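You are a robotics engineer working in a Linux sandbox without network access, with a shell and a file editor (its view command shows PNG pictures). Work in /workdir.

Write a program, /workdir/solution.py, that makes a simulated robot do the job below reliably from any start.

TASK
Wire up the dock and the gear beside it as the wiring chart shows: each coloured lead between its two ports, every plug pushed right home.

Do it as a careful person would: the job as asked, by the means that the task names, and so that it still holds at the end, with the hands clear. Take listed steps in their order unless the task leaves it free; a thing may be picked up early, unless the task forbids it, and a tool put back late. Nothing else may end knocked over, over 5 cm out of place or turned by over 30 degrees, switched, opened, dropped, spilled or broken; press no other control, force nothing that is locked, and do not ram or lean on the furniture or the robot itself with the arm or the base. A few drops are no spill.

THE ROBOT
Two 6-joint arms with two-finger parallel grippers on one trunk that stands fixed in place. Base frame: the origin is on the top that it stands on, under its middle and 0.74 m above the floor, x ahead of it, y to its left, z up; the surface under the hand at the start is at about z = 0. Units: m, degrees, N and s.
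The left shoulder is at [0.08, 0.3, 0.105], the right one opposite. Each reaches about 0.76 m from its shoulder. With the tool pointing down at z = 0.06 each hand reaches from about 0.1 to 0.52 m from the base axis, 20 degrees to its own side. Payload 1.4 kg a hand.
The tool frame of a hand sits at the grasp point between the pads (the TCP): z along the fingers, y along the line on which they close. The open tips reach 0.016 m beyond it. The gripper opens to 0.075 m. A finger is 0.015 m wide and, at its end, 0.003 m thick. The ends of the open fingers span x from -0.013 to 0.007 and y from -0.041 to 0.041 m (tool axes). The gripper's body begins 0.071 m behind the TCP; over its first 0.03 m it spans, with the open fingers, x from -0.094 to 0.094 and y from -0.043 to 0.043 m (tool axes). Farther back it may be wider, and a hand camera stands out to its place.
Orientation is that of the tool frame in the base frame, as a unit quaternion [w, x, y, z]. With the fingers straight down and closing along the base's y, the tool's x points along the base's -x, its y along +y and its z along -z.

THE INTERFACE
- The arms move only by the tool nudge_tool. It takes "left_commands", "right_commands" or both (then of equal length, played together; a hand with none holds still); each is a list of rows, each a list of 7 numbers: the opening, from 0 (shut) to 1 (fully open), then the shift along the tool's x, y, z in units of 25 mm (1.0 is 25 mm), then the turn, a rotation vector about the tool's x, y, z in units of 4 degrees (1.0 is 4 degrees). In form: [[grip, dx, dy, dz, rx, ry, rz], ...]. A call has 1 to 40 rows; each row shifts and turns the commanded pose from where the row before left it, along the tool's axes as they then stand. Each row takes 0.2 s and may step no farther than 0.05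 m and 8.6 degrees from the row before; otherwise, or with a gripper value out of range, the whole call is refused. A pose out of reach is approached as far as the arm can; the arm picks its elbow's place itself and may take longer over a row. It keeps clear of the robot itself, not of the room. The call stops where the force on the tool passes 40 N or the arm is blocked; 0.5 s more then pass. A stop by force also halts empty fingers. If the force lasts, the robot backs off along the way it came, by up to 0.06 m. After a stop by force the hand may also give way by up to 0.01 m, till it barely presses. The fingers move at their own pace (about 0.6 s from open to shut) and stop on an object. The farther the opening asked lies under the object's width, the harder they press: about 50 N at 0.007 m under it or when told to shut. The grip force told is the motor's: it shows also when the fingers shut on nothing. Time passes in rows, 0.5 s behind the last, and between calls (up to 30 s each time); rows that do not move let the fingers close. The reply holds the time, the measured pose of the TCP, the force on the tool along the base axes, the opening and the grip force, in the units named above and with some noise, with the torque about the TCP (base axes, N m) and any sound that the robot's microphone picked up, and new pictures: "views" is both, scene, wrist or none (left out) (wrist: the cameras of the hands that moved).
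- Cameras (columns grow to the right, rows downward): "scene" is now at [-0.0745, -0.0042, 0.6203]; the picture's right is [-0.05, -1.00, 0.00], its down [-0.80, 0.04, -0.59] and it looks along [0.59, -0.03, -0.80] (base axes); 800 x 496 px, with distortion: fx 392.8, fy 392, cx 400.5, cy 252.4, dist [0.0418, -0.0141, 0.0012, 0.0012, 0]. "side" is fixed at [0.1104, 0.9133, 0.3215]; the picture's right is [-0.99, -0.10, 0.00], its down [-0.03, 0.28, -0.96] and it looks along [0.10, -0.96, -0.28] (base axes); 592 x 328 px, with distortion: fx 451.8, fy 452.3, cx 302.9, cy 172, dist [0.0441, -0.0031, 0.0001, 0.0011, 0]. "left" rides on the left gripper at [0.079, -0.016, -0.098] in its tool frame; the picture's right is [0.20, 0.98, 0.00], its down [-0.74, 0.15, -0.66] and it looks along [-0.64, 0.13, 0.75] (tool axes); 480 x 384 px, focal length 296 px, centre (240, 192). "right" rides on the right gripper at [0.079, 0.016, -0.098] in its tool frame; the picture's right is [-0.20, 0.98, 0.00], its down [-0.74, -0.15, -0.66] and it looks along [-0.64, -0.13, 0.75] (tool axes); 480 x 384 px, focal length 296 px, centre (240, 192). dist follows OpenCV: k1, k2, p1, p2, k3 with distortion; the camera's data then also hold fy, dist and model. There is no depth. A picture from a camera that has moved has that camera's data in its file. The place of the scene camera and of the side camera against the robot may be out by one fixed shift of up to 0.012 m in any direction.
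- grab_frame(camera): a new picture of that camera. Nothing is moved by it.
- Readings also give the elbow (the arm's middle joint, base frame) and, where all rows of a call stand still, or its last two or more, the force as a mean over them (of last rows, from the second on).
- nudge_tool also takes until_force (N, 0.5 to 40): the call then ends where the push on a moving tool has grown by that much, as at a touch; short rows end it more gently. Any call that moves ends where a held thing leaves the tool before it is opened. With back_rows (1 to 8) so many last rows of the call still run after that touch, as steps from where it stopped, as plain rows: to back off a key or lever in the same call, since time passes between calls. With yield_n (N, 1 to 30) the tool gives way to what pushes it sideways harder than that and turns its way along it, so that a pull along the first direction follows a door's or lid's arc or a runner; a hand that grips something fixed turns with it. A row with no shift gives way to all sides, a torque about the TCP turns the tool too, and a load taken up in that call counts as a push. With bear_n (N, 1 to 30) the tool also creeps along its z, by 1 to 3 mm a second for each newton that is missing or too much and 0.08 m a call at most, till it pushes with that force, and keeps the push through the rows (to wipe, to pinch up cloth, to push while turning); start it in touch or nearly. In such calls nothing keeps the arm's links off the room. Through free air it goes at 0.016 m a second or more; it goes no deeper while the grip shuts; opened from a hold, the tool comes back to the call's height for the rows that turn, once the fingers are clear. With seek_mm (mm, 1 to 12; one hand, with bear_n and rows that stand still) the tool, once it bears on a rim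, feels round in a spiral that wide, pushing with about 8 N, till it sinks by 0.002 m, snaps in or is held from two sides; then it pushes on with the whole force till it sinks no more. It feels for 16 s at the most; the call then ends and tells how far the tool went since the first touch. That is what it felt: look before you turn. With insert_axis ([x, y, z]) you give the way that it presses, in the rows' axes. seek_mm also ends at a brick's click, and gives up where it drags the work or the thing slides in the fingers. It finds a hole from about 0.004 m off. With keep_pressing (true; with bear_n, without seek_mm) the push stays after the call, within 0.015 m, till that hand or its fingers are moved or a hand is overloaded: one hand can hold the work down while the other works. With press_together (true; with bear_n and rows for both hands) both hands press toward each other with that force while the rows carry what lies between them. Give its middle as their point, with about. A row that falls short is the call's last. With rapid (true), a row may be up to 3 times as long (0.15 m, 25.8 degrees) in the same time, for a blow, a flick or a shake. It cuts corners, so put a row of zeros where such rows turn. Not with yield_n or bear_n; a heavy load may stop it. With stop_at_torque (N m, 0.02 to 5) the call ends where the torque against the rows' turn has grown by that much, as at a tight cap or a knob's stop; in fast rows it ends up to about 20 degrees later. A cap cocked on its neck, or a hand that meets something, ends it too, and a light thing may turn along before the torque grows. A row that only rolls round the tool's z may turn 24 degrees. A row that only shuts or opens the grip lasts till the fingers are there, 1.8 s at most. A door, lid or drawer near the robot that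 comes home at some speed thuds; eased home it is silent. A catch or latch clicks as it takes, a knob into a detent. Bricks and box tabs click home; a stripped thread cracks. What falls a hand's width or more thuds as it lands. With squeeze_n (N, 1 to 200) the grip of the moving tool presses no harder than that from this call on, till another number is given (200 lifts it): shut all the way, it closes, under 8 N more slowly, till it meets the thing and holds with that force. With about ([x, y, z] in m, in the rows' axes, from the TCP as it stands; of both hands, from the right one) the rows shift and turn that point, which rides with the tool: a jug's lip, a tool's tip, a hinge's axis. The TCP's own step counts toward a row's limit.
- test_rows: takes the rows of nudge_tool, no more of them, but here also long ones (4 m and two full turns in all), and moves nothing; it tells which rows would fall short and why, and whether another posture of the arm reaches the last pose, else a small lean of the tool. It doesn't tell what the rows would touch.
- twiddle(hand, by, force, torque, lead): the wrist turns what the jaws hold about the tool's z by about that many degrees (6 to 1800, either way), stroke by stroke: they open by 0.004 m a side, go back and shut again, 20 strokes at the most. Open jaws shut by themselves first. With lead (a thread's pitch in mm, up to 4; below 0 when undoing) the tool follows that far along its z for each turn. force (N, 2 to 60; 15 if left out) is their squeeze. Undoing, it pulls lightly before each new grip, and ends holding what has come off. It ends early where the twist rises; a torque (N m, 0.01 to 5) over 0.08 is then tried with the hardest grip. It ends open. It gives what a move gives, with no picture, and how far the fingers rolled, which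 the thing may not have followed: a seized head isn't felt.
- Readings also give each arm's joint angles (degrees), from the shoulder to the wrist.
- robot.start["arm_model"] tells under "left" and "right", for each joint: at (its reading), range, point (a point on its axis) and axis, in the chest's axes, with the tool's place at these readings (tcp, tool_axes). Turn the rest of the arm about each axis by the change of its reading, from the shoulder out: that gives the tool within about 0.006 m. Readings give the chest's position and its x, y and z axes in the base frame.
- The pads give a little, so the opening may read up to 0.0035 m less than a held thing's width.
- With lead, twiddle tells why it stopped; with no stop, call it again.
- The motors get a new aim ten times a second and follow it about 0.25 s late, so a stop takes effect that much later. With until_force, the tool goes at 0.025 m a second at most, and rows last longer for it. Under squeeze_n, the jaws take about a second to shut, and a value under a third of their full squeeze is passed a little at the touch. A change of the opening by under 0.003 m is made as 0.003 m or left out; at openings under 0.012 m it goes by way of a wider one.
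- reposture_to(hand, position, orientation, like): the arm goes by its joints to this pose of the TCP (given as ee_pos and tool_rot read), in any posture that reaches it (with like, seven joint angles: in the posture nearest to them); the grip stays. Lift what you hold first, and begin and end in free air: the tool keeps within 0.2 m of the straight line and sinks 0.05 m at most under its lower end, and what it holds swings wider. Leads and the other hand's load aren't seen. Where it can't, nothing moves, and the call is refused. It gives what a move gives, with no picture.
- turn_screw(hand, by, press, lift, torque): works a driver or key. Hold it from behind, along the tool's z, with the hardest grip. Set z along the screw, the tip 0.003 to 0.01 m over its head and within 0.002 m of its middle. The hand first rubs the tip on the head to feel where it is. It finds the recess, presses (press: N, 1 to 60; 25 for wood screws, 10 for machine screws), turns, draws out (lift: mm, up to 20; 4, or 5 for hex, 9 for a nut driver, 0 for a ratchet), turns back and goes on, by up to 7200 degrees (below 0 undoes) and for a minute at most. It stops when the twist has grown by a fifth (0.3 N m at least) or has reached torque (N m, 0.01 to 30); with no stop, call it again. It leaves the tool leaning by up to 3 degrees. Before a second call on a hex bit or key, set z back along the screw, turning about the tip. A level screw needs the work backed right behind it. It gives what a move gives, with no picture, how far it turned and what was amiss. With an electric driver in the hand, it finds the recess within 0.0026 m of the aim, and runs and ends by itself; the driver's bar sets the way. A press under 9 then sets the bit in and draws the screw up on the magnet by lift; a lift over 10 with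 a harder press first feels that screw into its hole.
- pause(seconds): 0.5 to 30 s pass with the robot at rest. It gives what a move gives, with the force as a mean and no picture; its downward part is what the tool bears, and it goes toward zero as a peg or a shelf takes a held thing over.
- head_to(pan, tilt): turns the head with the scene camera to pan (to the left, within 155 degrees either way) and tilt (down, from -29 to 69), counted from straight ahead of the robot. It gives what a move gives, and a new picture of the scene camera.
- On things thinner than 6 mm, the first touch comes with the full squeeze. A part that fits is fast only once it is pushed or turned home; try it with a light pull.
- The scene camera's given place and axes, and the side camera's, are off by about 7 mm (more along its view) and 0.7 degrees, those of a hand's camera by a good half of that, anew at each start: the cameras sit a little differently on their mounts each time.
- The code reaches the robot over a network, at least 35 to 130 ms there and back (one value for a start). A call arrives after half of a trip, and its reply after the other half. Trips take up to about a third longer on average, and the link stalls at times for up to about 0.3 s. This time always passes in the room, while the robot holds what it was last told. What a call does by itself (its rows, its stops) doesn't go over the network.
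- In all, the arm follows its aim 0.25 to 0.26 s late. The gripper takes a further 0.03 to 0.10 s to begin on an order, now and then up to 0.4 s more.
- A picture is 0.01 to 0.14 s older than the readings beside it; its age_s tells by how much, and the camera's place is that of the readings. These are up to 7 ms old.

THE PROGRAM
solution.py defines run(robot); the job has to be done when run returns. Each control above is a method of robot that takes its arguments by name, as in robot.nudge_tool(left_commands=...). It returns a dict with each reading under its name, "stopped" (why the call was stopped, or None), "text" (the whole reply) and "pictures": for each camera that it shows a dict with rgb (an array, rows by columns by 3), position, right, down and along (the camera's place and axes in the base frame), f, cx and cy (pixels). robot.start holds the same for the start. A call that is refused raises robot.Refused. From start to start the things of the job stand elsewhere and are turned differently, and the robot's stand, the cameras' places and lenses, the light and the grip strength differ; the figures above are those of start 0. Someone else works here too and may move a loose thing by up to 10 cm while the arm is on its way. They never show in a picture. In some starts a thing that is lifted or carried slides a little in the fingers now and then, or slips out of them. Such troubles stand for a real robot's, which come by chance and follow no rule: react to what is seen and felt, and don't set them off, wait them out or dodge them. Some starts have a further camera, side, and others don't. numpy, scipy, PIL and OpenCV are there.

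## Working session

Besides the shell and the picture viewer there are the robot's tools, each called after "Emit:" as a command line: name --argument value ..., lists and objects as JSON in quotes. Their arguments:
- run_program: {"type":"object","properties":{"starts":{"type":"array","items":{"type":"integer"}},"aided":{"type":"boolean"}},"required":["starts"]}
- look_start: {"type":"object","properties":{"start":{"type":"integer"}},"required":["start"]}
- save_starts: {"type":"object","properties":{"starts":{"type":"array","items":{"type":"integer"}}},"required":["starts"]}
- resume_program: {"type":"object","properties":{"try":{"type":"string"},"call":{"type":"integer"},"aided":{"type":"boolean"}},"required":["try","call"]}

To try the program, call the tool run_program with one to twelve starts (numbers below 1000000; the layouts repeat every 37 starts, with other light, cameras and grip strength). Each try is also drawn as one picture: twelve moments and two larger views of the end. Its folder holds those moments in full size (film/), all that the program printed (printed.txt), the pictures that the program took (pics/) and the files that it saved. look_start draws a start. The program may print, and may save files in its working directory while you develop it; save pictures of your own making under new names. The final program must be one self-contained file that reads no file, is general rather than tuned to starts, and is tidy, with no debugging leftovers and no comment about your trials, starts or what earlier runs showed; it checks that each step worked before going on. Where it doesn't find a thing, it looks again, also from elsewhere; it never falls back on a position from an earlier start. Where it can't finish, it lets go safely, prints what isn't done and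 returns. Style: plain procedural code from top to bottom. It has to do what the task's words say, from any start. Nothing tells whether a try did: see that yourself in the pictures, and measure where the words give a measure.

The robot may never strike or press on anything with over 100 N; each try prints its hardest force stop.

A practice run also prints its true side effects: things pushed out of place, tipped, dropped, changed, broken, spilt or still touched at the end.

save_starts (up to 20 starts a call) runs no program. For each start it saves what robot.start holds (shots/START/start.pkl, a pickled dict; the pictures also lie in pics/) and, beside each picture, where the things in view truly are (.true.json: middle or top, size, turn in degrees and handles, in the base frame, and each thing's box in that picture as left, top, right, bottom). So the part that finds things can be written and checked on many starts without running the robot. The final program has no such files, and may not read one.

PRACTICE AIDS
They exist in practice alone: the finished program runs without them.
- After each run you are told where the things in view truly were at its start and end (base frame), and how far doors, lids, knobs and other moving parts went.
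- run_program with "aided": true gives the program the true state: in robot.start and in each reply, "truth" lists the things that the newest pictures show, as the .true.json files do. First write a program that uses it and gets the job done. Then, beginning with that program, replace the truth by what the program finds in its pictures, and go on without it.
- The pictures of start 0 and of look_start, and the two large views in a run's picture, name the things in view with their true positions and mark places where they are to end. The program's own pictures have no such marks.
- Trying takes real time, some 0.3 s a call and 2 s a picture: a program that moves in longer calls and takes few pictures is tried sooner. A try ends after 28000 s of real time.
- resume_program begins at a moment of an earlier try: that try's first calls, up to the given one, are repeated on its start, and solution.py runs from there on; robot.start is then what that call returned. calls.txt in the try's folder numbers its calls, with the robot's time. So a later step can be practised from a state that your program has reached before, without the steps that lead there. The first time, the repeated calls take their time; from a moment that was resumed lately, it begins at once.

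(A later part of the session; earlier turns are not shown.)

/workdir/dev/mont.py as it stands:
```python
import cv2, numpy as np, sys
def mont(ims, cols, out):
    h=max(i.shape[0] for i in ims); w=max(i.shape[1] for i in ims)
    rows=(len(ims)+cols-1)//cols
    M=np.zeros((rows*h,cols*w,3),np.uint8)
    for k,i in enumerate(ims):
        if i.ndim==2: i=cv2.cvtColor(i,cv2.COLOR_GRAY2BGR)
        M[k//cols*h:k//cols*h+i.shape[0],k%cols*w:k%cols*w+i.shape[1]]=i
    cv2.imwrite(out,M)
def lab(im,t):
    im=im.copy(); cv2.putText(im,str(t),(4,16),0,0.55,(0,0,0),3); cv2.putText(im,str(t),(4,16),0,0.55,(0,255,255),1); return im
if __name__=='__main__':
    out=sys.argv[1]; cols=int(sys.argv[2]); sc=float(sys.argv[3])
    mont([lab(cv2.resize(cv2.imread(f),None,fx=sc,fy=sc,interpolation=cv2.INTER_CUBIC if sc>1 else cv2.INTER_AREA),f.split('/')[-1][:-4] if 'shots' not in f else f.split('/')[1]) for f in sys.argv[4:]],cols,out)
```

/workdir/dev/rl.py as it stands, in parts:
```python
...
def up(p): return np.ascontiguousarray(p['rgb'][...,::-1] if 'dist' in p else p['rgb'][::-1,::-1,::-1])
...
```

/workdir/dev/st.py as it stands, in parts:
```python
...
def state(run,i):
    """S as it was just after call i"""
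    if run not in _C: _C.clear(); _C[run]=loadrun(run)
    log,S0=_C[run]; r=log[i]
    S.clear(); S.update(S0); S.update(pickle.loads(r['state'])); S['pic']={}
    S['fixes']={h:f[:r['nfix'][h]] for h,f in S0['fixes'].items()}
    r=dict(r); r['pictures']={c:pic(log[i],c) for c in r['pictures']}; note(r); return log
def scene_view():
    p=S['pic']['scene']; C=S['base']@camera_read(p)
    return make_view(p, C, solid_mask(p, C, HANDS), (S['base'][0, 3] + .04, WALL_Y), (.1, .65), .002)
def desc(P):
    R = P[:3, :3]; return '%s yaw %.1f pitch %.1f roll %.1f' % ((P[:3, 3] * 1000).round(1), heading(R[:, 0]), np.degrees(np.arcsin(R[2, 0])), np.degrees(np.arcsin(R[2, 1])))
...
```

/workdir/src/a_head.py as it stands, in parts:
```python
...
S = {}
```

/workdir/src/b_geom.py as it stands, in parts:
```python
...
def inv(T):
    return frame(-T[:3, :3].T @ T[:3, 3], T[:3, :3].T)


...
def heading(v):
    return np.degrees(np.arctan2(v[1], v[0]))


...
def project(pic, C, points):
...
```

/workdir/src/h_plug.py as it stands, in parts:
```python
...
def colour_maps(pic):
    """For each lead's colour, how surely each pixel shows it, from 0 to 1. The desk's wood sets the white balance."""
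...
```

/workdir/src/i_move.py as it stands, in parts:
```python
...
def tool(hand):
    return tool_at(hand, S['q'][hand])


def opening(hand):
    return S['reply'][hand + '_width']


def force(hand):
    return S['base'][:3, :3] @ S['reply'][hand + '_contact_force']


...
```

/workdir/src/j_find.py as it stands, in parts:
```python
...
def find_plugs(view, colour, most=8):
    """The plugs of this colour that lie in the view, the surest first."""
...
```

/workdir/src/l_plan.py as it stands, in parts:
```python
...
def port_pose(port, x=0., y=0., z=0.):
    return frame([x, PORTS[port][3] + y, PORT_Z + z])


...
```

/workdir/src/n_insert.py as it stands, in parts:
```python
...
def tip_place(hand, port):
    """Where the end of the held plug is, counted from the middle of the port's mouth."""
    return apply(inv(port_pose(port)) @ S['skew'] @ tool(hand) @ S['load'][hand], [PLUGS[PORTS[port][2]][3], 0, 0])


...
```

View /workdir/v/a.png

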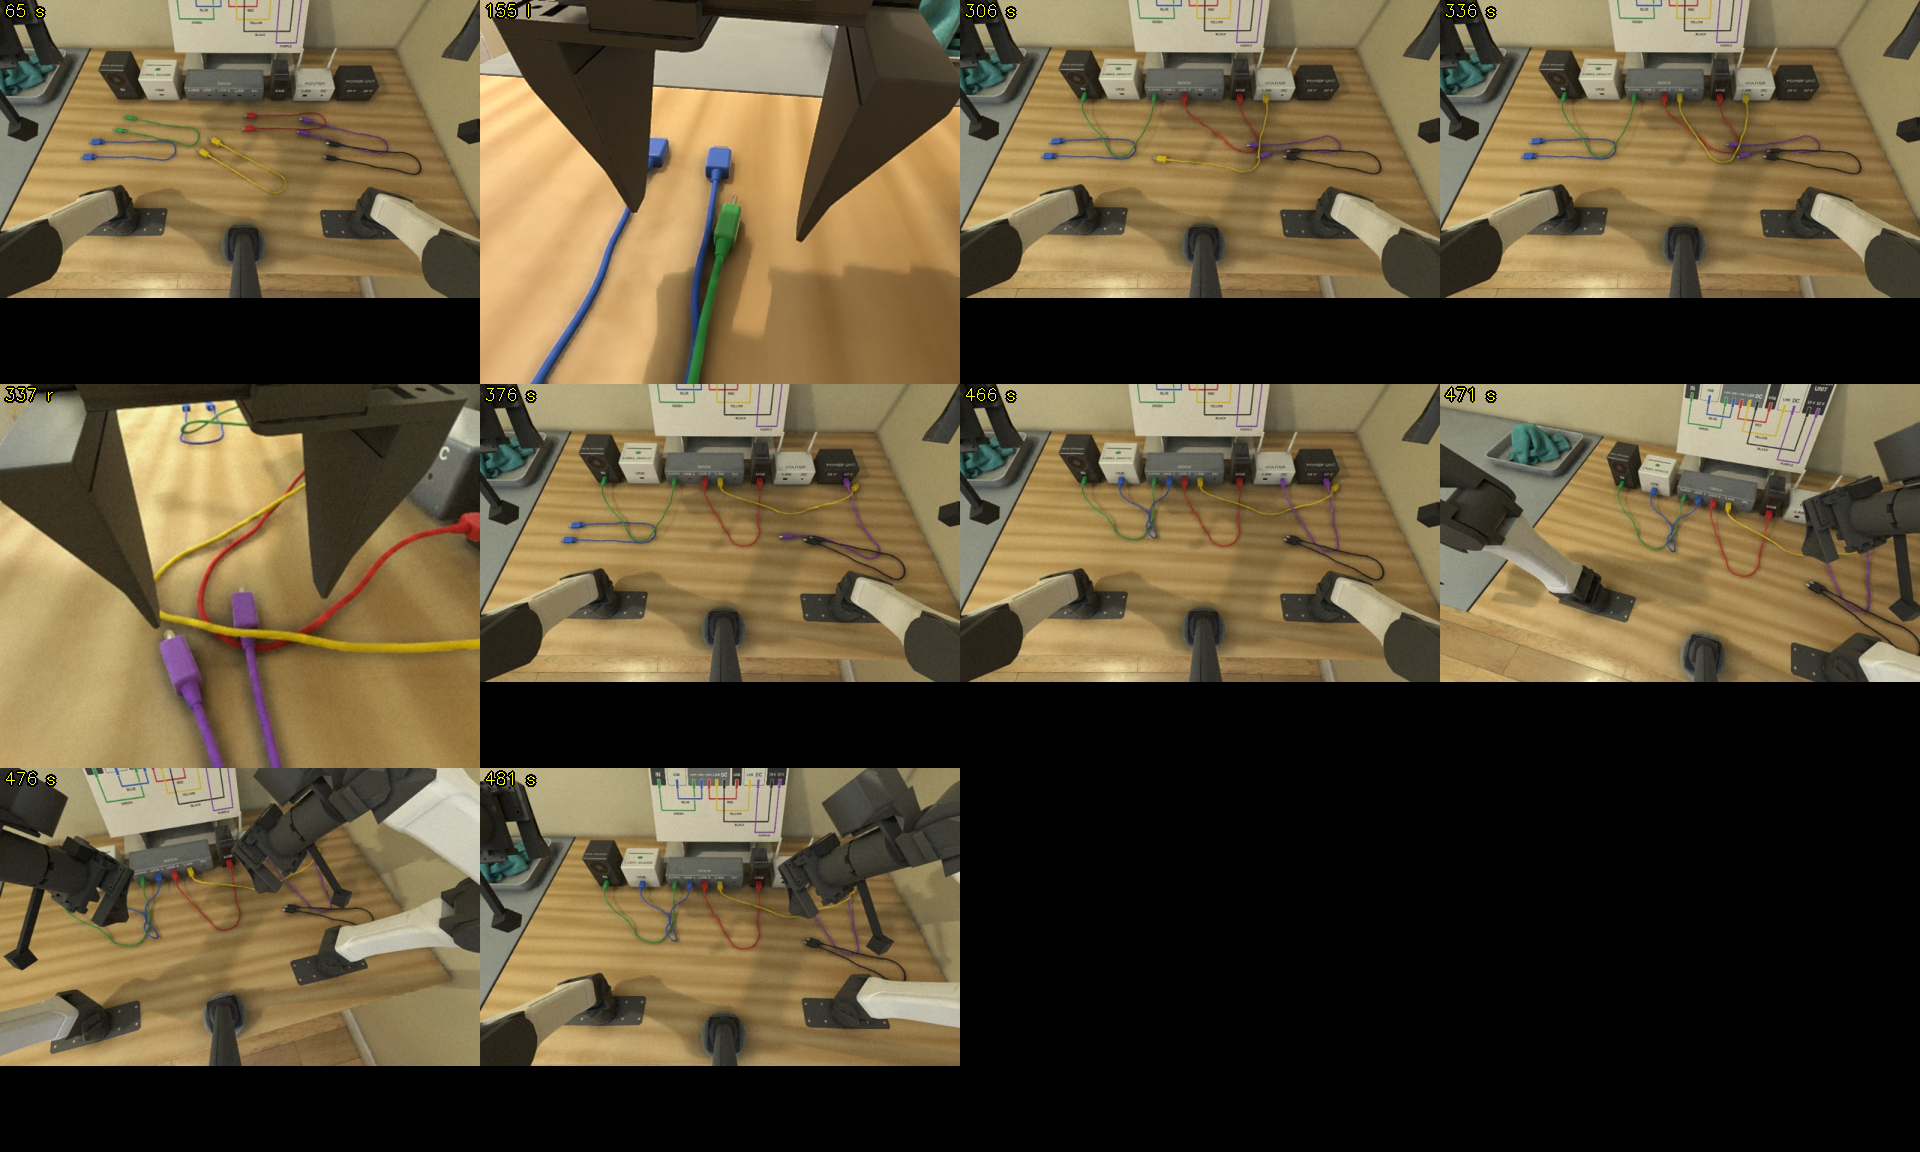

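```bash
cd /workdir; ./lg 25_4 | grep -v "feel\|push True\|rear_rise"
```

```text
62 get_ready -> None
63 choose_plug -> purple [-63.9 -229.1 6.5] yaw 119.1 sure 0.91 [11]
64 look_closely right -> purple [-69.9 -222.1 6.5] yaw 119.7 sure 1.14 clutter 0
68 take right 0.0240 -> 0.0118 off [0.6 -0.1 1] F [-4 -0 2]
71 carry right 0.0240 -> True
75 take_in_two_grips right 0.0240 -> 0.0118 [-63 -220.3 6.5] yaw 90.0 off [-0.7 0.5 -0.7]
88 peck 0.0 0.3 [-7.2 2.6 -1.9] [-1 -0.2 0.5] [1.1 0 -0.5] [3.3 1 1.5] [-2 -4 -2]
95 plug_in right purple 11 -> True
100 choose_plug -> purple [-100.6 -387.8 6.5] yaw 58.3 sure 0.79 [9]
101 look_closely right -> purple [-104.9 -382.2 6.5] yaw 57.9 sure 1.11 clutter 9
105 take right 0.0240 -> 0.0118 off [0.4 -0.3 0] F [-2 2 2]
118 peck 0.0 0.3 [-7.2 -0 -2.8] [-2.1 0.2 0.9] [1.6 0 -0.2] [3.7 0.7 1.5] [-8 -0 0]
125 plug_in right purple 9 -> True
130 choose_plug -> green [-88.8 422.8 6] yaw 108.9 sure 0.85 [2]
131 look_closely left -> green [-92.1 419 6] yaw 110.1 sure 1.11 clutter 13
135 take left 0.0230 -> 0.0109 off [-0.6 -0.5 -1.1] F [-1 -1 1]
138 carry left 0.0230 -> True
142 take_in_two_grips left 0.0230 -> 0.0109 [-87.2 419.9 6] yaw 90.0 off [0.4 1.5 0.3]
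155 peck 0.0 0.3 [-6.1 2.4 -0.4] [-1 -1.2 1.2] [-0.2 1 -0.2] [1.5 2.3 1.7] [-6 -2 5]
160 peck 0.0 -0.7 [-2.3 0.1 0.3] [-2.1 0.5 0.4] [-0.9 0.6 -2.9] [1 2.1 -1.7] [-4 -3 3]
165 peck 0.0 1.3 [-1.9 0.3 3.6] [-3 0.5 -0.2] [-0 0.5 0.8] [5.4 1.6 3.5] [-2 -3 1]
171 plug_in left green 2 -> True
176 choose_plug -> green [-117.6 321.6 6] yaw 100.4 sure 0.78 [0]
177 look_closely left -> green [-118.4 317.4 6] yaw 98.0 sure 1.02 clutter 38
181 take left 0.0230 -> 0.0109 off [-0.1 -0.1 0.2] F [4 1 3]
184 carry left 0.0230 -> True
188 take_in_two_grips left 0.0230 -> 0.0109 [-112.1 316.9 6] yaw 72.0 off [0.3 0.1 0.1]
201 peck 0.0 0.3 [-7.9 0.9 -3.6] [-2.1 -0.4 0.5] [0.5 -1.2 -2.3] [1.4 -1.7 -1] [-14 0 -1]
206 peck 0.0 -0.7 [-7.9 -1.3 -2.9] [-1.9 -0.8 -0.8] [0.2 -0.3 -2.8] [1.3 0.3 -1.3] [-6 -1 -3]
211 peck 0.0 1.3 [-4.8 0 2.3] [-2.6 -0.8 -0] [0.1 -1.1 -1.1] [1.8 -1.8 1.2] [-8 0 -6]
216 peck 0.0 -1.7 [-7.3 -3.5 -4.1] [-0.3 0.6 -1.6] [-0 0.9 -3.5] [1.5 0.4 -2.5] [-14 -3 1]
221 peck 0.0 2.3 [-3.9 -0.8 2.7] [-2.3 -0.5 1.4] [0.4 -0.6 0.6] [3.9 -2.9 3.2] [-9 0 -3]
229 plug_in left green 0 -> True
234 choose_plug -> red [-96.9 -46.5 6] yaw 116.6 sure 0.80 [7]
235 look_closely right -> red [-100 -42.2 6] yaw 115.1 sure 1.13 clutter 0
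239 take right 0.0290 -> 0.0166 off [-0.3 0.5 -0.5] F [-6 -1 1]
252 peck 0.0 0.3 [-6.4 -2.7 -1.7] [-1.3 0.9 0.3] [0.7 0.2 0.2] [2.3 -0.1 1.7] [-6 1 -1]
257 peck 0.0 -0.7 [-6.2 0.3 -2.7] [-1.9 -1.3 -1] [1.4 -0.6 0.2] [3.2 -1.3 1.7] [-12 0 -1]
263 plug_in right red 7 -> True
268 choose_plug -> red [-132.9 -101 6] yaw 93.3 sure 0.94 [4]
269 look_closely right -> red [-135.7 -97.1 6] yaw 94.6 sure 1.13 clutter 0
273 take right 0.0290 -> 0.0166 off [-0.2 0.3 -0.9] F [2 -1 2]
286 peck 0.0 0.3 [-6.1 -1.4 0.5] [-2.1 -0.5 -0.4] [0.5 -0.4 -0.1] [3.3 -1.3 1.6] [-11 -4 -5]
292 plug_in right red 4 -> True
297 choose_plug -> black [-222 -147.3 6.5] yaw 116.1 sure 0.62 [6, 10]
300 look_closely right -> black [-226.4 -143.1 6.5] yaw 126.4 sure 0.56 clutter 191
304 take right 0.0240 -> 0.0118 off [-4.4 -0.9 1.8] F [5 -4 10]
306 >> heard: pop, pop
317 peck 0.0 0.3 [-6.1 2.8 -0.4] [-2.7 1 -1.3] [1 -1.1 -1.1] [2.4 -0.2 0.5] [-8 3 -4]
322 peck 0.0 -0.7 [-5.4 1.1 -2.8] [-3.5 1.5 -0.8] [1.1 0.8 -2.9] [3.9 1.7 -1.2] [-9 -0 0]
329 >> stopped in row 1 (right hand): the force on the tool passed its limit at 40 N (the readings are from after the stop); the commanded pose is now the measured one
333 push False [4.7 2.2 -0.8] [5.4 2.6 -0.5] [5.8 2.7 -0.2] [6.4 2.5 0.4] [7.3 2.8 1] [7.4 3 1.1] [4.5 1.7 -1.6]STOP [8.3 2.9 1.4] [7 2.5 -0.7] [4.6 1.5 -2.1] [3.6 1.6 -2
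334 plug_in right black 10 -> False
338 put_away right black -> None
343 choose_plug -> blue [-234.7 317 6] yaw 80.5 sure 0.65 [1]
346 look_closely left -> blue [-234.8 315.9 6] yaw 84.1 sure 1.04 clutter 9
350 take left 0.0290 -> 0.0170 off [-0.1 0.1 -0.5] F [-3 -0 1]
353 carry left 0.0290 -> True
357 take_in_two_grips left 0.0290 -> 0.0166 [-231.9 315.3 6] yaw 72.0 off [-0.2 1 -0.2]
370 peck 0.0 0.3 [-7.8 0.4 -1.6] [-0.9 0.4 0.5] [1.2 0.4 0.2] [3 0.9 2.6] [0 -1 -2]
378 plug_in left blue 1 -> True
383 choose_plug -> blue [-186 307.5 6] yaw 101.0 sure 0.57 [3]
383 look_closely right -> None clutter None
388 choose_plug -> black [-162.1 -174.1 6.5] yaw 86.8 sure 0.92 [6, 10]
391 look_closely right -> black [-163.9 -170.2 6.5] yaw 86.0 sure 0.94 clutter 0
395 take right 0.0240 -> 0.0118 off [-0.8 0.6 -0.7] F [0 -1 4]
408 peck 0.0 0.3 [-7.7 2.4 -2.6] [-1.2 -0.3 0.9] [1.1 -0.3 0.2] [3 0.1 2.3] [-11 3 -6]
415 plug_in right black 10 -> True
420 choose_plug -> blue [-186.2 307.3 6] yaw 101.8 sure 0.55 [3]
420 look_closely right -> None clutter None
425 choose_plug -> black [-181 -390.2 6.5] yaw 13.6 sure 0.37 [6]
429 look_closely right -> None clutter None
434 choose_plug -> black [-113.6 -391.5 6.5] yaw 5.7 sure 0.41 [6]
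438 look_closely right -> None clutter None
441 choose_plug -> black [-316.3 -419.7 6.5] yaw -88.2 sure 0.38 [6]
443 look_closely right -> None clutter None
448 choose_plug -> blue [-186.2 307.5 6] yaw 101.4 sure 0.60 [3]
450 look_closely right -> None clutter None
455 choose_plug -> black [-178.4 -389.2 6.5] yaw 15.7 sure 0.35 [6]
459 look_closely right -> None clutter None
462 choose_plug -> blue [-184.9 309.7 6] yaw 99.6 sure 0.60 [3]
462 look_closely right -> None clutter None
467 choose_plug -> black [-129.7 -392.8 6.5] yaw 150.7 sure 0.36 [6]
471 look_closely right -> black [-41.1 -448.7 6.5] yaw -36.8 sure 0.51 clutter 0
475 take right 0.0240 -> 0.0118 off [1.2 -0.6 0.8] F [2 -1 3]
488 peck 0.0 0.3 [-6.9 -2 -0.7] [-1.2 -0.3 -0.3] [0 -0.4 -0.4] [2.6 -0.5 3.1] [-7 -2 -3]
493 peck 0.0 -0.7 [-4.1 -1.3 -0.7] [-0.9 -1.3 -1] [-0.7 -0.2 -2.6] [1 -1.3 -1.4] [-16 -2 -1]
498 peck 0.0 1.3 [-2.7 -0 1.2] [-2 0.5 1.7] [0.3 -0 1.1] [3 -0.8 3.5] [-0 5 -0]
505 plug_in right black 6 -> True
510 choose_plug -> blue [-186 306.9 6] yaw 101.2 sure 0.58 [3]
510 look_closely right -> None clutter None
515 choose_plug -> blue [-186.6 304.7 6] yaw 101.4 sure 0.60 [3]
517 look_closely right -> None clutter None
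522 choose_plug -> blue [-185 309.7 6] yaw 99.8 sure 0.62 [3]
525 look_closely left -> blue [-186.1 303.6 6] yaw 101.2 sure 1.04 clutter 0
529 take left 0.0290 -> 0.0170 off [1.1 -0.1 -1.3] F [1 0 3]
532 carry left 0.0290 -> True
536 take_in_two_grips left 0.0290 -> 0.0170 [-183.4 303.9 6] yaw 90.0 off [0.5 1.3 0.1]
549 peck 0.0 0.3 [-4.5 2.4 1.4] [-2 -0.1 -1.1] [-0.8 0.3 -1.9] [0.9 1.7 -0.9] [-6 -1 1]
554 peck 0.0 -0.7 [-4.2 1.4 -0] [-1.1 -0.5 -0.8] [-0.9 0.2 -2.4] [1.2 1.6 -1.1] [-13 2 0]
559 peck 0.0 1.3 [-2.7 -0.1 2.4] [-2.2 0.5 1.4] [-0.8 0.8 -0.5] [1.2 2.8 0.9] [-8 -2 1]
564 peck 0.0 -1.7 [-4.1 0.5 -1.2] [-1.2 0.4 -1.6] [-0.9 1.1 -2.7] [1 2.5 -1.1] [-10 1 -1]
569 peck 0.0 2.3 [-3.3 0.6 4.7] [-1.8 0.4 0.9] [-1 1.1 0.3] [0.9 2.6 1.6] [-13 4 -3]
574 peck 1.1 0.3 [-3.4 -0.2 1.5] [-2.2 2.4 0.2] [-0.4 3.1 -2.2] [3.4 4.5 -0.8] [-7 -0 -2]
582 >> stopped in row 1 (left hand): the arm was blocked; the commanded pose is now the measured one
585 push False [6.5 5.6 0.4] [8 6.2 1] [9 7.1 1.6] [10.7 7.8 2.4] [12.4 8.6 3.1] [13.5 8.8 2.8] [14 8.9 2.9] [7.7 4 0]STOP [10.9 6.7 2.1] [8.5 5 0.1] [7.5 4 -1.1]
586 plug_in left blue 3 -> False
587 >> stopped in row 1 (left hand): the held thing left the tool; the commanded pose is now the measured one
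591 put_away left blue -> None
596 choose_plug -> yellow [-197.8 26.4 7] yaw 120.1 sure 0.73 [5]
597 look_closely right -> yellow [-200.3 29.9 7] yaw 121.7 sure 1.00 clutter 0
601 take right 0.0270 -> 0.0150 off [-0.3 0.4 -0] F [-1 -2 3]
614 peck 0.0 0.3 [-7.9 -2.3 0.4] [-0.9 -0.9 -0.3] [1.8 -0.2 -2.3] [3.6 -1.2 -0.3] [-1 3 -3]
625 push False [4.6 -1.8 0.2] [5.7 -2.4 0.8] [9.6 -3.1 1.6] [11.7 -4.2 1.5] [13.4 -4.9 1.6] [13.9 -4.9 1.3] [14.7 -5.6 1.8] [15.2 -5.5 1.7] [13.1 -4.2 0.2] [9.8 -1.8 -0.8
626 plug_in right yellow 5 -> False
630 put_away right yellow -> None
```

```bash
cd /workdir; cat > dev/pu.py <<'EOF'
exec(open('/workdir/dev/st.py').read())
run,h,port=sys.argv[1:4]; port=int(port)
for i in range(int(sys.argv[4]),int(sys.argv[5])+1):
    log=state(run,i); P=inv(port_pose(port))@S['skew']@tool(h)@S['load'][h]; r=log[i]
    print(i,(tip_place(h,port)*1000).round(1),'ypr',np.round([heading(P[:,0]),np.degrees(P[2,0]),np.degrees(P[2,1])],1),'F',force(h).round(0),'M',np.round(r[h+'_moment'],1),opening(h),r[h+'_gripper_force'],'snap' if 'snap' in r['text'] else '')
print(np.degrees(S['q'][h]).round(0))
EOF
python3 dev/pu.py 25_4 right 5 613 625; python3 dev/pu.py 25_4 left 3 573 586; python3 dev/pu.py 25_4 right 10 321 333; python3 dev/pu.py 25_4 right 4 285 292; ./lg 25_4 | grep "rear_rise\|feel" | tail -8; rm -f v/a.png; python3 dev/rl.py 25_4 4 1.5 crop=90,70,390,330 539-550 603-612 306-315 300
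```

```text
613 [ 1.8 -0.2 -2.3] ypr [ 0.2 -0.5 -0.1] F [-6. -6. -0.] M [ 0.1 -0.  -0.1] 0.015 57.2 
614 [ 3.6 -1.2 -0.3] ypr [-0.2  0.  -0.1] F [-1.  3. -3.] M [-0.   0.4  0.1] 0.015 56.7 
615 [ 4.6 -1.8  0.2] ypr [-0.3  0.2 -0.1] F [-6. -0. -6.] M [-0.   0.4  0.1] 0.015 56.9 
616 [ 5.7 -2.4  0.8] ypr [-0.5  0.3  0. ] F [-7.  1. -6.] M [0.  0.5 0.1] 0.015 56.8 
617 [ 9.6 -3.1  1.6] ypr [-0.9  0.9  0.4] F [-15.   0.  -7.] M [0.1 0.2 0. ] 0.015 57.3 
618 [11.7 -4.2  1.5] ypr [-1.1  0.8  0.4] F [-22.   0.  -6.] M [-0.   0.2 -0.1] 0.015 56.6 
619 [13.4 -4.9  1.6] ypr [-1.3  0.8  0.3] F [-28.  -3.  -4.] M [ 0.1  0.2 -0. ] 0.015 57.2 
620 [13.9 -4.9  1.3] ypr [-1.1  0.8  0.1] F [-33.  -4.  -1.] M [0.3 0.2 0.1] 0.015 56.9 
621 [14.7 -5.6  1.8] ypr [-1.3  0.6  0.1] F [-35.  -2.  -1.] M [ 0.2  0.1 -0. ] 0.015 56.6 
622 [15.2 -5.5  1.7] ypr [-1.1  0.4 -0.1] F [-37.  -4.   0.] M [ 0.3  0.1 -0.1] 0.015 56.4 
623 [13.1 -4.2  0.2] ypr [-0.8  0.  -0.3] F [-24.  -2.   1.] M [ 0.1  0.1 -0.1] 0.015 56.9 
624 [ 9.8 -1.8 -0.8] ypr [-0.2 -0.2 -0. ] F [-2.  4.  3.] M [-0.   0.2  0. ] 0.015 57.2 
625 [ 8.7 -0.7 -0.9] ypr [ 0.1 -0.2  0.1] F [ 2.  2. -2.] M [-0.1  0.2  0. ] 0.015 57.1 
[ 42.  22. 106.  15. 118.  36.]
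573 [-0.4  3.1 -2.2] ypr [-0.2 -0.7  0.3] F [-8.  4. -2.] M [-0.  -0.1  0.1] 0.017 51.1 
574 [ 3.4  4.5 -0.8] ypr [ 0.3 -0.1  0.4] F [-7. -0. -2.] M [-0.   0.4 -0. ] 0.017 51.3 
575 [6.5 5.6 0.4] ypr [ 0.6 -0.   0.3] F [-18.   4.  -3.] M [-0.   0.1  0. ] 0.017 51.1 
576 [8.  6.2 1. ] ypr [ 0.6 -0.   0.5] F [-23.   4.  -3.] M [-0.1  0.1  0. ] 0.017 51.4 
577 [9.  7.1 1.6] ypr [0.6 0.2 0.6] F [-16.  -5.   1.] M [ 0.1  0.3 -0.1] 0.017 51.6 
578 [10.7  7.8  2.4] ypr [0.7 0.5 0.6] F [-22.  -2.   0.] M [-0.1  0.2 -0.1] 0.017 51.3 
579 [12.4  8.6  3.1] ypr [0.9 0.6 0.6] F [-34.   2.  -2.] M [-0.1  0.1 -0. ] 0.017 51.4 
580 [13.5  8.8  2.8] ypr [1.  0.5 0.7] F [-36.   2.  -0.] M [-0.1  0.  -0. ] 0.017 51.1 
581 [14.   8.9  2.9] ypr [1.  0.5 0.8] F [-33.  -1.   2.] M [-0.1  0.2  0. ] 0.017 51.2 
582 [7.7 4.  0. ] ypr [-0.1 -0.9  0.3] F [-4. -2. -1.] M [ 0.1 -0.1 -0.1] 0.017 51.5 
583 [10.9  6.7  2.1] ypr [ 0.7  0.6 -0. ] F [-11.  -8.   3.] M [ 0.1  0.3 -0.2] 0.017 51.2 
584 [8.5 5.  0.1] ypr [ 0.1  0.2 -0.2] F [-5. -7.  6.] M [ 0.2 -0.  -0. ] 0.017 51.3 
585 [ 7.5  4.  -1.1] ypr [-0.  -0.  -0.3] F [-4. -3.  3.] M [ 0.2 -0.2 -0.1] 0.017 51.3 
586 [ 2.5 -0.3  5.6] ypr [ 0.9  5.7 -1. ] F [ 18.  -7. -12.] M [ 0.1  0.1 -0.2] 0.0166 49.7 
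[ 38.  19. 103.  26. 111.  35.]
321 [ 1.1  0.8 -2.9] ypr [-0.1 -0.4  0.1] F [-8.  2.  1.] M [ 0. -0.  0.] 0.0118 56.9 
322 [ 3.9  1.7 -1.2] ypr [0.1 0.1 0. ] F [-9. -0.  0.] M [ 0.1  0.2 -0. ] 0.0118 57.0 
323 [ 4.7  2.2 -0.8] ypr [ 0.   0.  -0.1] F [-18.  -0.   2.] M [-0.  -0.1  0. ] 0.0118 57.0 
324 [ 5.4  2.6 -0.5] ypr [ 0.2 -0.  -0.2] F [-25.   0.   2.] M [-0.  -0.2  0. ] 0.0118 57.5 
325 [ 5.8  2.7 -0.2] ypr [ 0.2  0.1 -0.2] F [-26.  -1.   7.] M [ 0.  0. -0.] 0.0118 56.8 
326 [6.4 2.5 0.4] ypr [ 0.2  0.1 -0. ] F [-34.   4.   4.] M [-0.1 -0.2 -0.1] 0.0118 56.9 
327 [7.3 2.8 1. ] ypr [ 0.3  0.1 -0.1] F [-31.  -0.   5.] M [-0.1 -0.  -0.1] 0.0118 56.6 
328 [7.4 3.  1.1] ypr [ 0.4  0.1 -0.1] F [-33.  -1.   4.] M [ 0. -0. -0.] 0.0118 56.7 
329 [ 4.5  1.7 -1.6] ypr [ 0.  -0.6 -0.1] F [-3. -2. -0.] M [ 0.1  0.1 -0. ] 0.0118 56.7 
330 [8.3 2.9 1.4] ypr [ 0.4  0.4 -0.1] F [-35.   3.   6.] M [-0.2 -0.1 -0.2] 0.0118 57.3 
331 [ 7.   2.5 -0.7] ypr [ 0.3 -0.7  0.2] F [-32.   3.  13.] M [-0.1 -0.1 -0.1] 0.0118 57.2 
332 [ 4.6  1.5 -2.1] ypr [ 0.2 -1.   0.5] F [-9.  0.  9.] M [-0.   0.  -0.1] 0.0118 57.0 
333 [ 3.6  1.6 -2.5] ypr [ 0.1 -0.4  0.3] F [-1. -3.  5.] M [ 0. -0.  0.] 0.0118 57.0 
[-19.   5. 131.   1.  77. -10.]
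285 [ 0.5 -0.4 -0.1] ypr [ 0.3 -0.6 -0.2] F [-8. -5.  1.] M [ 0.  -0.1 -0.1] 0.0166 57.2 
286 [ 3.3 -1.3  1.6] ypr [-0.1  0.   0.1] F [-11.  -4.  -5.] M [-0.  0.  0.] 0.0166 56.8 
287 [ 4.  -2.2  1.9] ypr [-0.4  0.2  0.1] F [-8.  2. -1.] M [-0.1  0.3  0.1] 0.0166 57.1 
288 [ 5.9 -2.5  1.9] ypr [-0.4  0.3  0.2] F [-16.  -3.  -5.] M [-0.2  0.3  0. ] 0.0166 57.3 
289 [11.7 -2.9  3. ] ypr [-1.   1.   0.7] F [-14.   0.  -6.] M [0.  0.4 0.1] 0.0166 57.0 snap
290 [13.  -3.5  2.2] ypr [-1.1  0.4  0.1] F [-25.  -4.  -2.] M [ 0.2  0.  -0.1] 0.0166 56.8 
291 [10.  -1.9  1.3] ypr [-0.3 -0.3  0.4] F [-5.  6.  2.] M [ 0.  -0.1 -0.1] 0.0166 56.8 
292 [ 8.3 -1.   0.5] ypr [-0.  -0.4  0.6] F [2. 6. 2.] M [-0.1  0.  -0. ] 0.0166 56.8 
[ 46.  29.  94.  21. 120.  40.]
398 rear_rise right black -> None tilt 44.9 tcp in plug [-26.4 0 10]
404 feel [-12 2.7 3.5] [-1.5 0.1 13.8] [-0.1 0.9 14.9] [-0 1.1 15] [-3.9 1 16.2]
478 rear_rise right black -> 0.0010 tilt 45.7 tcp in plug [-25.6 0 11.5]
484 feel [-9.7 -1.7 5] [0.5 1 13.9] [5.9 0.5 17.8] [6.3 0.3 18.1] [2.5 1.2 18.3]
539 rear_rise left blue -> None tilt 30.1 tcp in plug [-25.7 0 12.5]
545 feel [-8.4 1.4 4.9] [-6.2 0.4 5.9] [-4.8 1.4 6.2] [-4.6 1.5 6.2] [-8.5 2.5 5.6]
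604 rear_rise right yellow -> 0.0007 tilt 44.9 tcp in plug [-26.5 0 10.2]
610 feel [-9.4 -3.6 4] [0.7 -2.2 12.9] [2.3 -2.9 14.7] [2.5 -2.9 14.8] [-0.4 -2.3 15.3]
9
```

View /workdir/v/a.png

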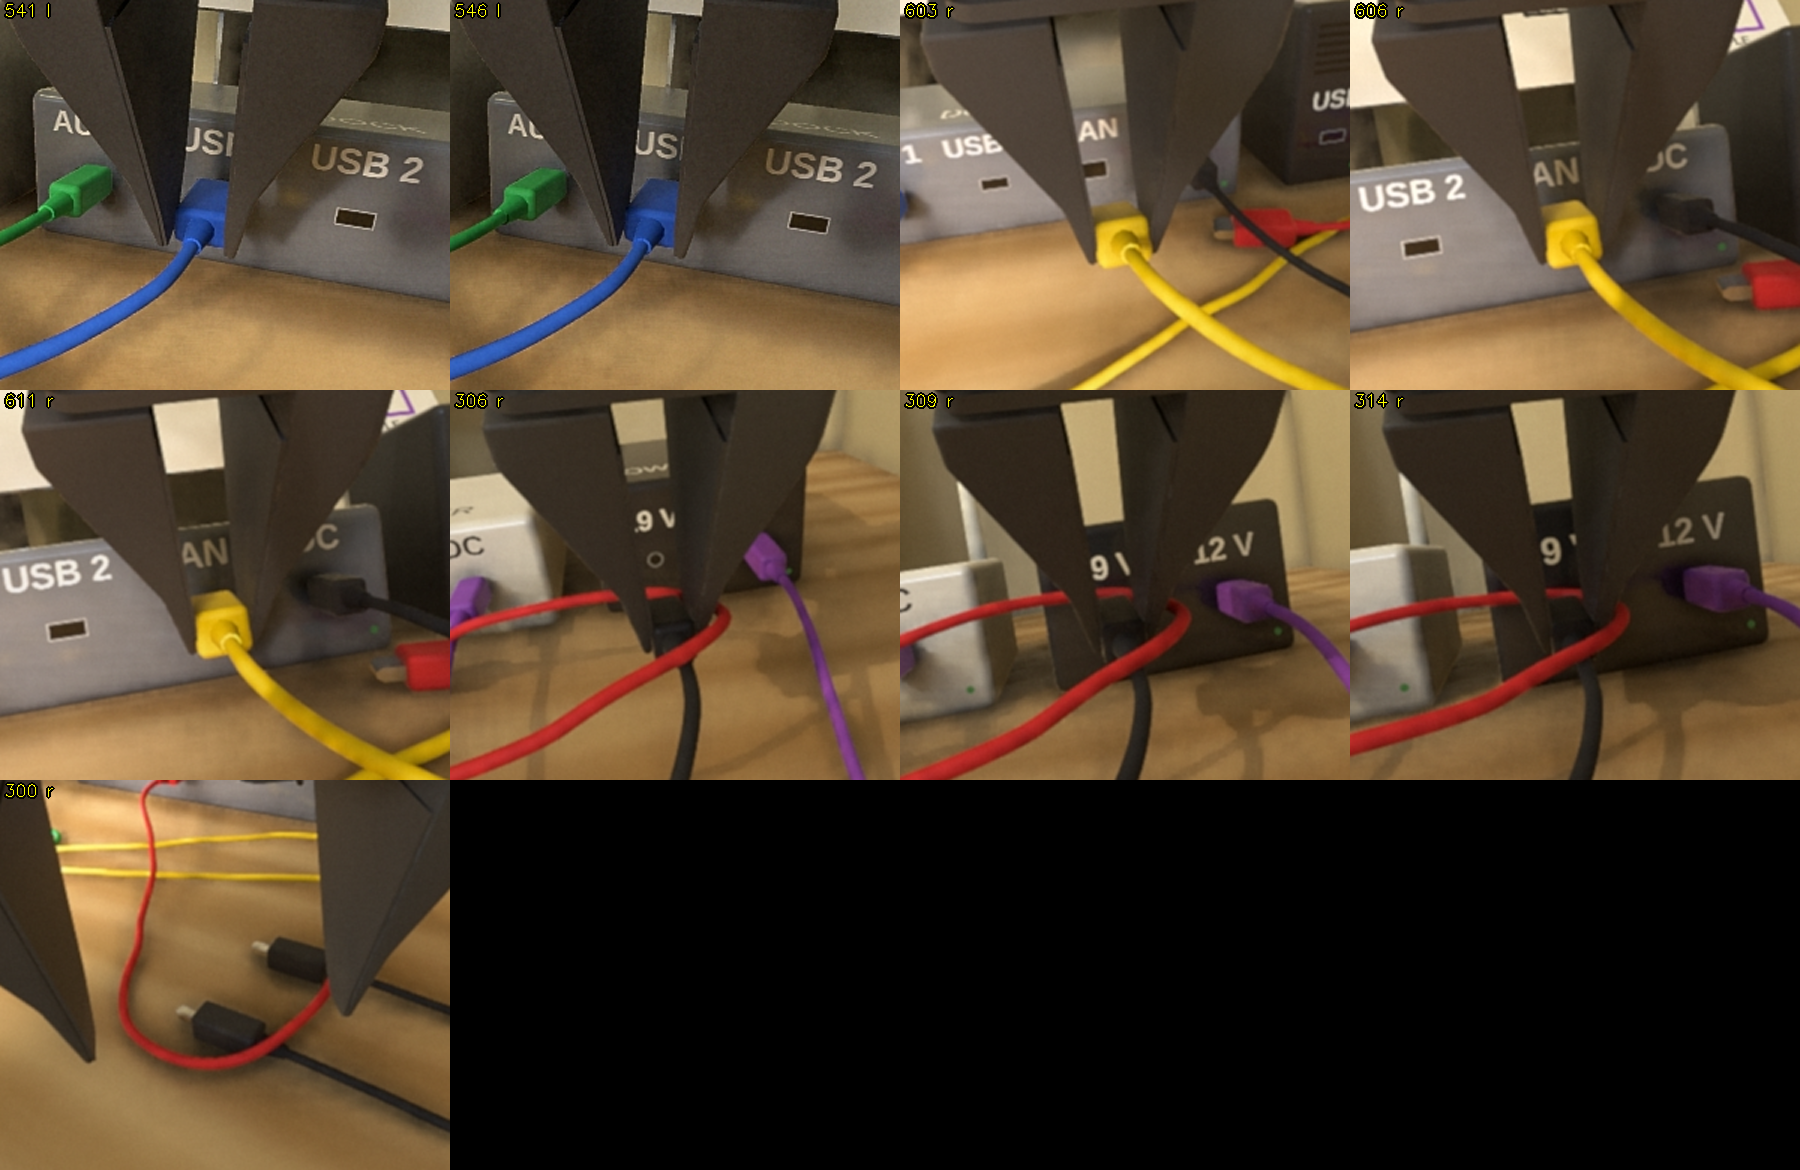

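```bash
cd /workdir; cat > dev/ins.py <<'EOF'
import re,sys,glob
for run in sys.argv[1:]:
  for f in sorted(glob.glob(f'/workdir/runs/{int(run.split("_")[0]):03d}_start{run.split("_")[1] if "_" in run else "*"}/dbg.txt')):
    print(f.split('/')[-2]); c={}
    for l in open(f):
        v=[list(map(float,x.split())) for x in re.findall(r'\[([-\d\. ]+)\]',l)]
        if 'look_closely' in l: c={'cl':re.findall(r'clutter (\S+)',l)[0]}
        if 'two_grips' in l: c['re']='R'
        if 'rear_rise' in l: c['rise']=l.split('->')[1].split()[0][-3:]; c['tilt']=l.split('tilt')[1].split()[0][:2]; c['back']=v[0][0]; c['n']=0
        if ' feel ' in l: c['lev']=v[-2][0]
        if ' peck ' in l: c['n']+=1; c['yz']=v[-2]
        if ' push ' in l: c['np']=len(v); c['end']=v[-1]
        if 'plug_in' in l: w=l.split(); print(' ',w[0],w[2][0],w[3][:3],w[4],w[6][0],' '.join(f'{k}={str(x).replace(" ","")}' for k,x in c.items()))
EOF
python3 dev/ins.py 25; rm -f v/a.png; cat > dev/bk.py <<'EOF'
exec(open('/workdir/dev/st.py').read())
ims=[]
for run,i in (('25_23',466),('25_4',297),('25_4',425)):
    state(run,i); v=scene_view(); p=v['pic']; m=colour_maps(p)['black']; im=up(p).copy()
    for pl in find_plugs(v,'black'): print(i,desc(pl['P']),pl['sure'])
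    c=np.int32(project(p,v['C'],[-.2,-.32,0])[0]); sl=np.s_[c[1]-90:c[1]+70,c[0]-110:c[0]+100]
    ims+=[cv2.resize(im[sl],None,fx=3,fy=3,interpolation=cv2.INTER_CUBIC),cv2.resize(np.uint8(np.dstack([m*255,m*255,np.maximum(m*255,v['hidden']*128)])[sl]),None,fx=3,fy=3)]
mont(ims[::2]+ims[1::2],3,'/workdir/v/a.png')
EOF
python3 dev/bk.py
```

```text
025_start2
  91 r red 7 T cl=0 rise=040 tilt=45 back=-25.2 n=2 lev=17.6 yz=[3.0,-1.0,1.7] np=7 end=[8.1,0.4,1.0]
  120 r red 4 T cl=0 rise=015 tilt=45 back=-25.5 n=1 lev=6.4 yz=[3.5,-2.4,1.4] np=6 end=[8.3,-1.3,0.5]
  157 l gre 2 T cl=0 re=R rise=012 tilt=45 back=-25.9 n=1 lev=-1.9 yz=[3.2,1.2,2.0] np=7 end=[13.5,-0.2,1.1]
  187 l gre 0 T cl=0 rise=000 tilt=47 back=-32.0 n=1 lev=2.3 yz=[3.1,-1.7,1.7] np=7 end=[13.9,-1.3,1.2]
  223 r pur 11 T cl=0 rise=009 tilt=44 back=-27.2 n=2 lev=3.6 yz=[2.8,1.9,1.4] np=8 end=[8.5,0.2,0.5]
  253 r pur 9 T cl=0 rise=012 tilt=45 back=-26.4 n=1 lev=2.1 yz=[3.3,-1.0,1.9] np=7 end=[8.3,-0.0,0.8]
  282 r bla 10 T cl=0 rise=017 tilt=29 back=-27.0 n=1 lev=4.1 yz=[3.3,-2.0,2.1] np=6 end=[8.4,-2.8,1.6]
  311 r bla 6 T cl=95 rise=029 tilt=30 back=-25.9 n=1 lev=7.8 yz=[2.8,-2.1,2.5] np=6 end=[8.1,-1.4,2.8]
  341 r yel 8 T cl=51 rise=018 tilt=44 back=-25.9 n=1 lev=3.2 yz=[3.2,0.3,2.7] np=7 end=[12.8,-0.3,1.2]
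  371 r yel 5 T cl=0 rise=016 tilt=45 back=-26.1 n=1 lev=3.1 yz=[5.1,-3.2,2.4] np=7 end=[12.8,-1.9,1.3]
  400 l blu 3 T cl=0 rise=002 tilt=30 back=-26.7 n=1 lev=1.9 yz=[3.3,1.0,2.3] np=6 end=[8.7,1.3,1.9]
  443 l blu 1 T cl=0 re=R rise=032 tilt=45 back=-26.3 n=2 lev=5.3 yz=[3.0,-1.4,-0.0] np=8 end=[8.2,-0.0,-1.4]
025_start23
  90 r red 7 T cl=0 rise=008 tilt=44 back=-26.8 n=1 lev=2.7 yz=[2.7,-1.0,1.7] np=7 end=[8.3,-0.6,0.8]
  119 r red 4 T cl=0 rise=011 tilt=45 back=-27.4 n=1 lev=2.5 yz=[3.4,-0.8,1.7] np=6 end=[8.5,-0.2,1.0]
  149 l gre 2 T cl=0 rise=011 tilt=44 back=-26.2 n=1 lev=0.2 yz=[4.3,1.8,1.9] np=7 end=[13.7,1.5,0.7]
  233 l gre 0 F cl=124 rise=011 tilt=47 back=-30.8 n=13 lev=-3.6 yz=[1.6,-2.1,1.2]
  271 l gre 0 T cl=0 rise=012 tilt=47 back=-32.4 n=1 lev=2.5 yz=[3.2,-1.3,2.4] np=9 end=[13.9,0.2,2.9]
  301 r yel 8 T cl=0 rise=008 tilt=45 back=-27.0 n=1 lev=1.7 yz=[3.6,-0.5,1.5] np=7 end=[12.4,-0.6,0.2]
  331 r yel 5 T cl=0 rise=012 tilt=45 back=-26.0 n=1 lev=2.5 yz=[5.0,-1.5,1.7] np=7 end=[12.4,-0.2,0.8]
  371 r pur 11 T cl=192 rise=046 tilt=46 back=-23.6 n=3 lev=9.2 yz=[3.1,-0.8,3.4] np=7 end=[8.7,-1.9,2.8]
  402 r pur 9 T cl=0 rise=015 tilt=45 back=-27.0 n=1 lev=4.1 yz=[3.3,0.0,1.3] np=8 end=[9.0,0.1,0.1]
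  431 l blu 1 T cl=0 rise=010 tilt=45 back=-26.3 n=1 lev=-0.0 yz=[3.8,1.0,2.6] np=7 end=[8.7,-0.1,2.3]
  461 l blu 3 T cl=0 rise=009 tilt=45 back=-26.3 n=1 lev=2.3 yz=[2.8,0.8,2.7] np=7 end=[7.9,-0.4,1.9]
025_start4
  95 r pur 11 T cl=0 re=R rise=005 tilt=45 back=-26.5 n=1 lev=2.8 yz=[3.3,1.0,1.5] np=7 end=[9.0,0.4,0.0]
  125 r pur 9 T cl=9 rise=003 tilt=45 back=-27.1 n=1 lev=2.0 yz=[3.7,0.7,1.5] np=7 end=[8.9,0.7,0.9]
  171 l gre 2 T cl=13 re=R rise=016 tilt=30 back=-25.5 n=3 lev=4.5 yz=[5.4,1.6,3.5] np=6 end=[12.9,1.1,2.9]
  229 l gre 0 T cl=38 re=R rise=019 tilt=46 back=-31.8 n=5 lev=14.1 yz=[3.9,-2.9,3.2] np=8 end=[14.1,-3.5,1.6]
  263 r red 7 T cl=0 rise=001 tilt=45 back=-26.4 n=2 lev=2.8 yz=[3.2,-1.3,1.7] np=6 end=[8.5,-0.3,1.0]
  292 r red 4 T cl=0 rise=001 tilt=45 back=-26.7 n=1 lev=3.7 yz=[3.3,-1.3,1.6] np=6 end=[8.3,-1.0,0.5]
  334 r bla 10 F cl=191 rise=043 tilt=46 back=-25.2 n=2 lev=16.1 yz=[3.9,1.7,-1.2] np=11 end=[3.6,1.6,-2.5]
  378 l blu 1 T cl=9 re=R rise=005 tilt=45 back=-26.1 n=1 lev=1.6 yz=[3.0,0.9,2.6] np=8 end=[8.6,0.6,1.4]
  415 r bla 10 T cl=0 rise=one tilt=44 back=-26.4 n=1 lev=-0.0 yz=[3.0,0.1,2.3] np=7 end=[9.1,0.4,0.6]
  505 r bla 6 T cl=0 rise=010 tilt=45 back=-25.6 n=3 lev=6.3 yz=[3.0,-0.8,3.5] np=7 end=[8.4,0.1,2.7]
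  586 l blu 3 F cl=0 re=R rise=one tilt=30 back=-25.7 n=6 lev=-4.6 yz=[3.4,4.5,-0.8] np=11 end=[7.5,4.0,-1.1]
  626 r yel 5 F cl=0 rise=007 tilt=44 back=-26.5 n=1 lev=2.5 yz=[3.6,-1.2,-0.3] np=11 end=[8.7,-0.7,-0.9]
297 [-222.  -147.3    6.5] yaw 116.1 pitch 0.0 roll 0.0 0.6210689060939252
297 [-162.9 -199.7    6.5] yaw 90.1 pitch 0.0 roll 0.0 0.4885485139545099
297 [-216.3 -187.3    6.5] yaw 91.8 pitch 0.0 roll 0.0 0.4253224756109708
297 [-158.9 -155.6    6.5] yaw 74.9 pitch 0.0 roll 0.0 0.41658175583722
425 [-314.8 -427.8    6.5] yaw -88.3 pitch 0.0 roll 0.0 0.4089734821652242
425 [-181.  -390.2    6.5] yaw 13.6 pitch 0.0 roll 0.0 0.3687866380417464
```

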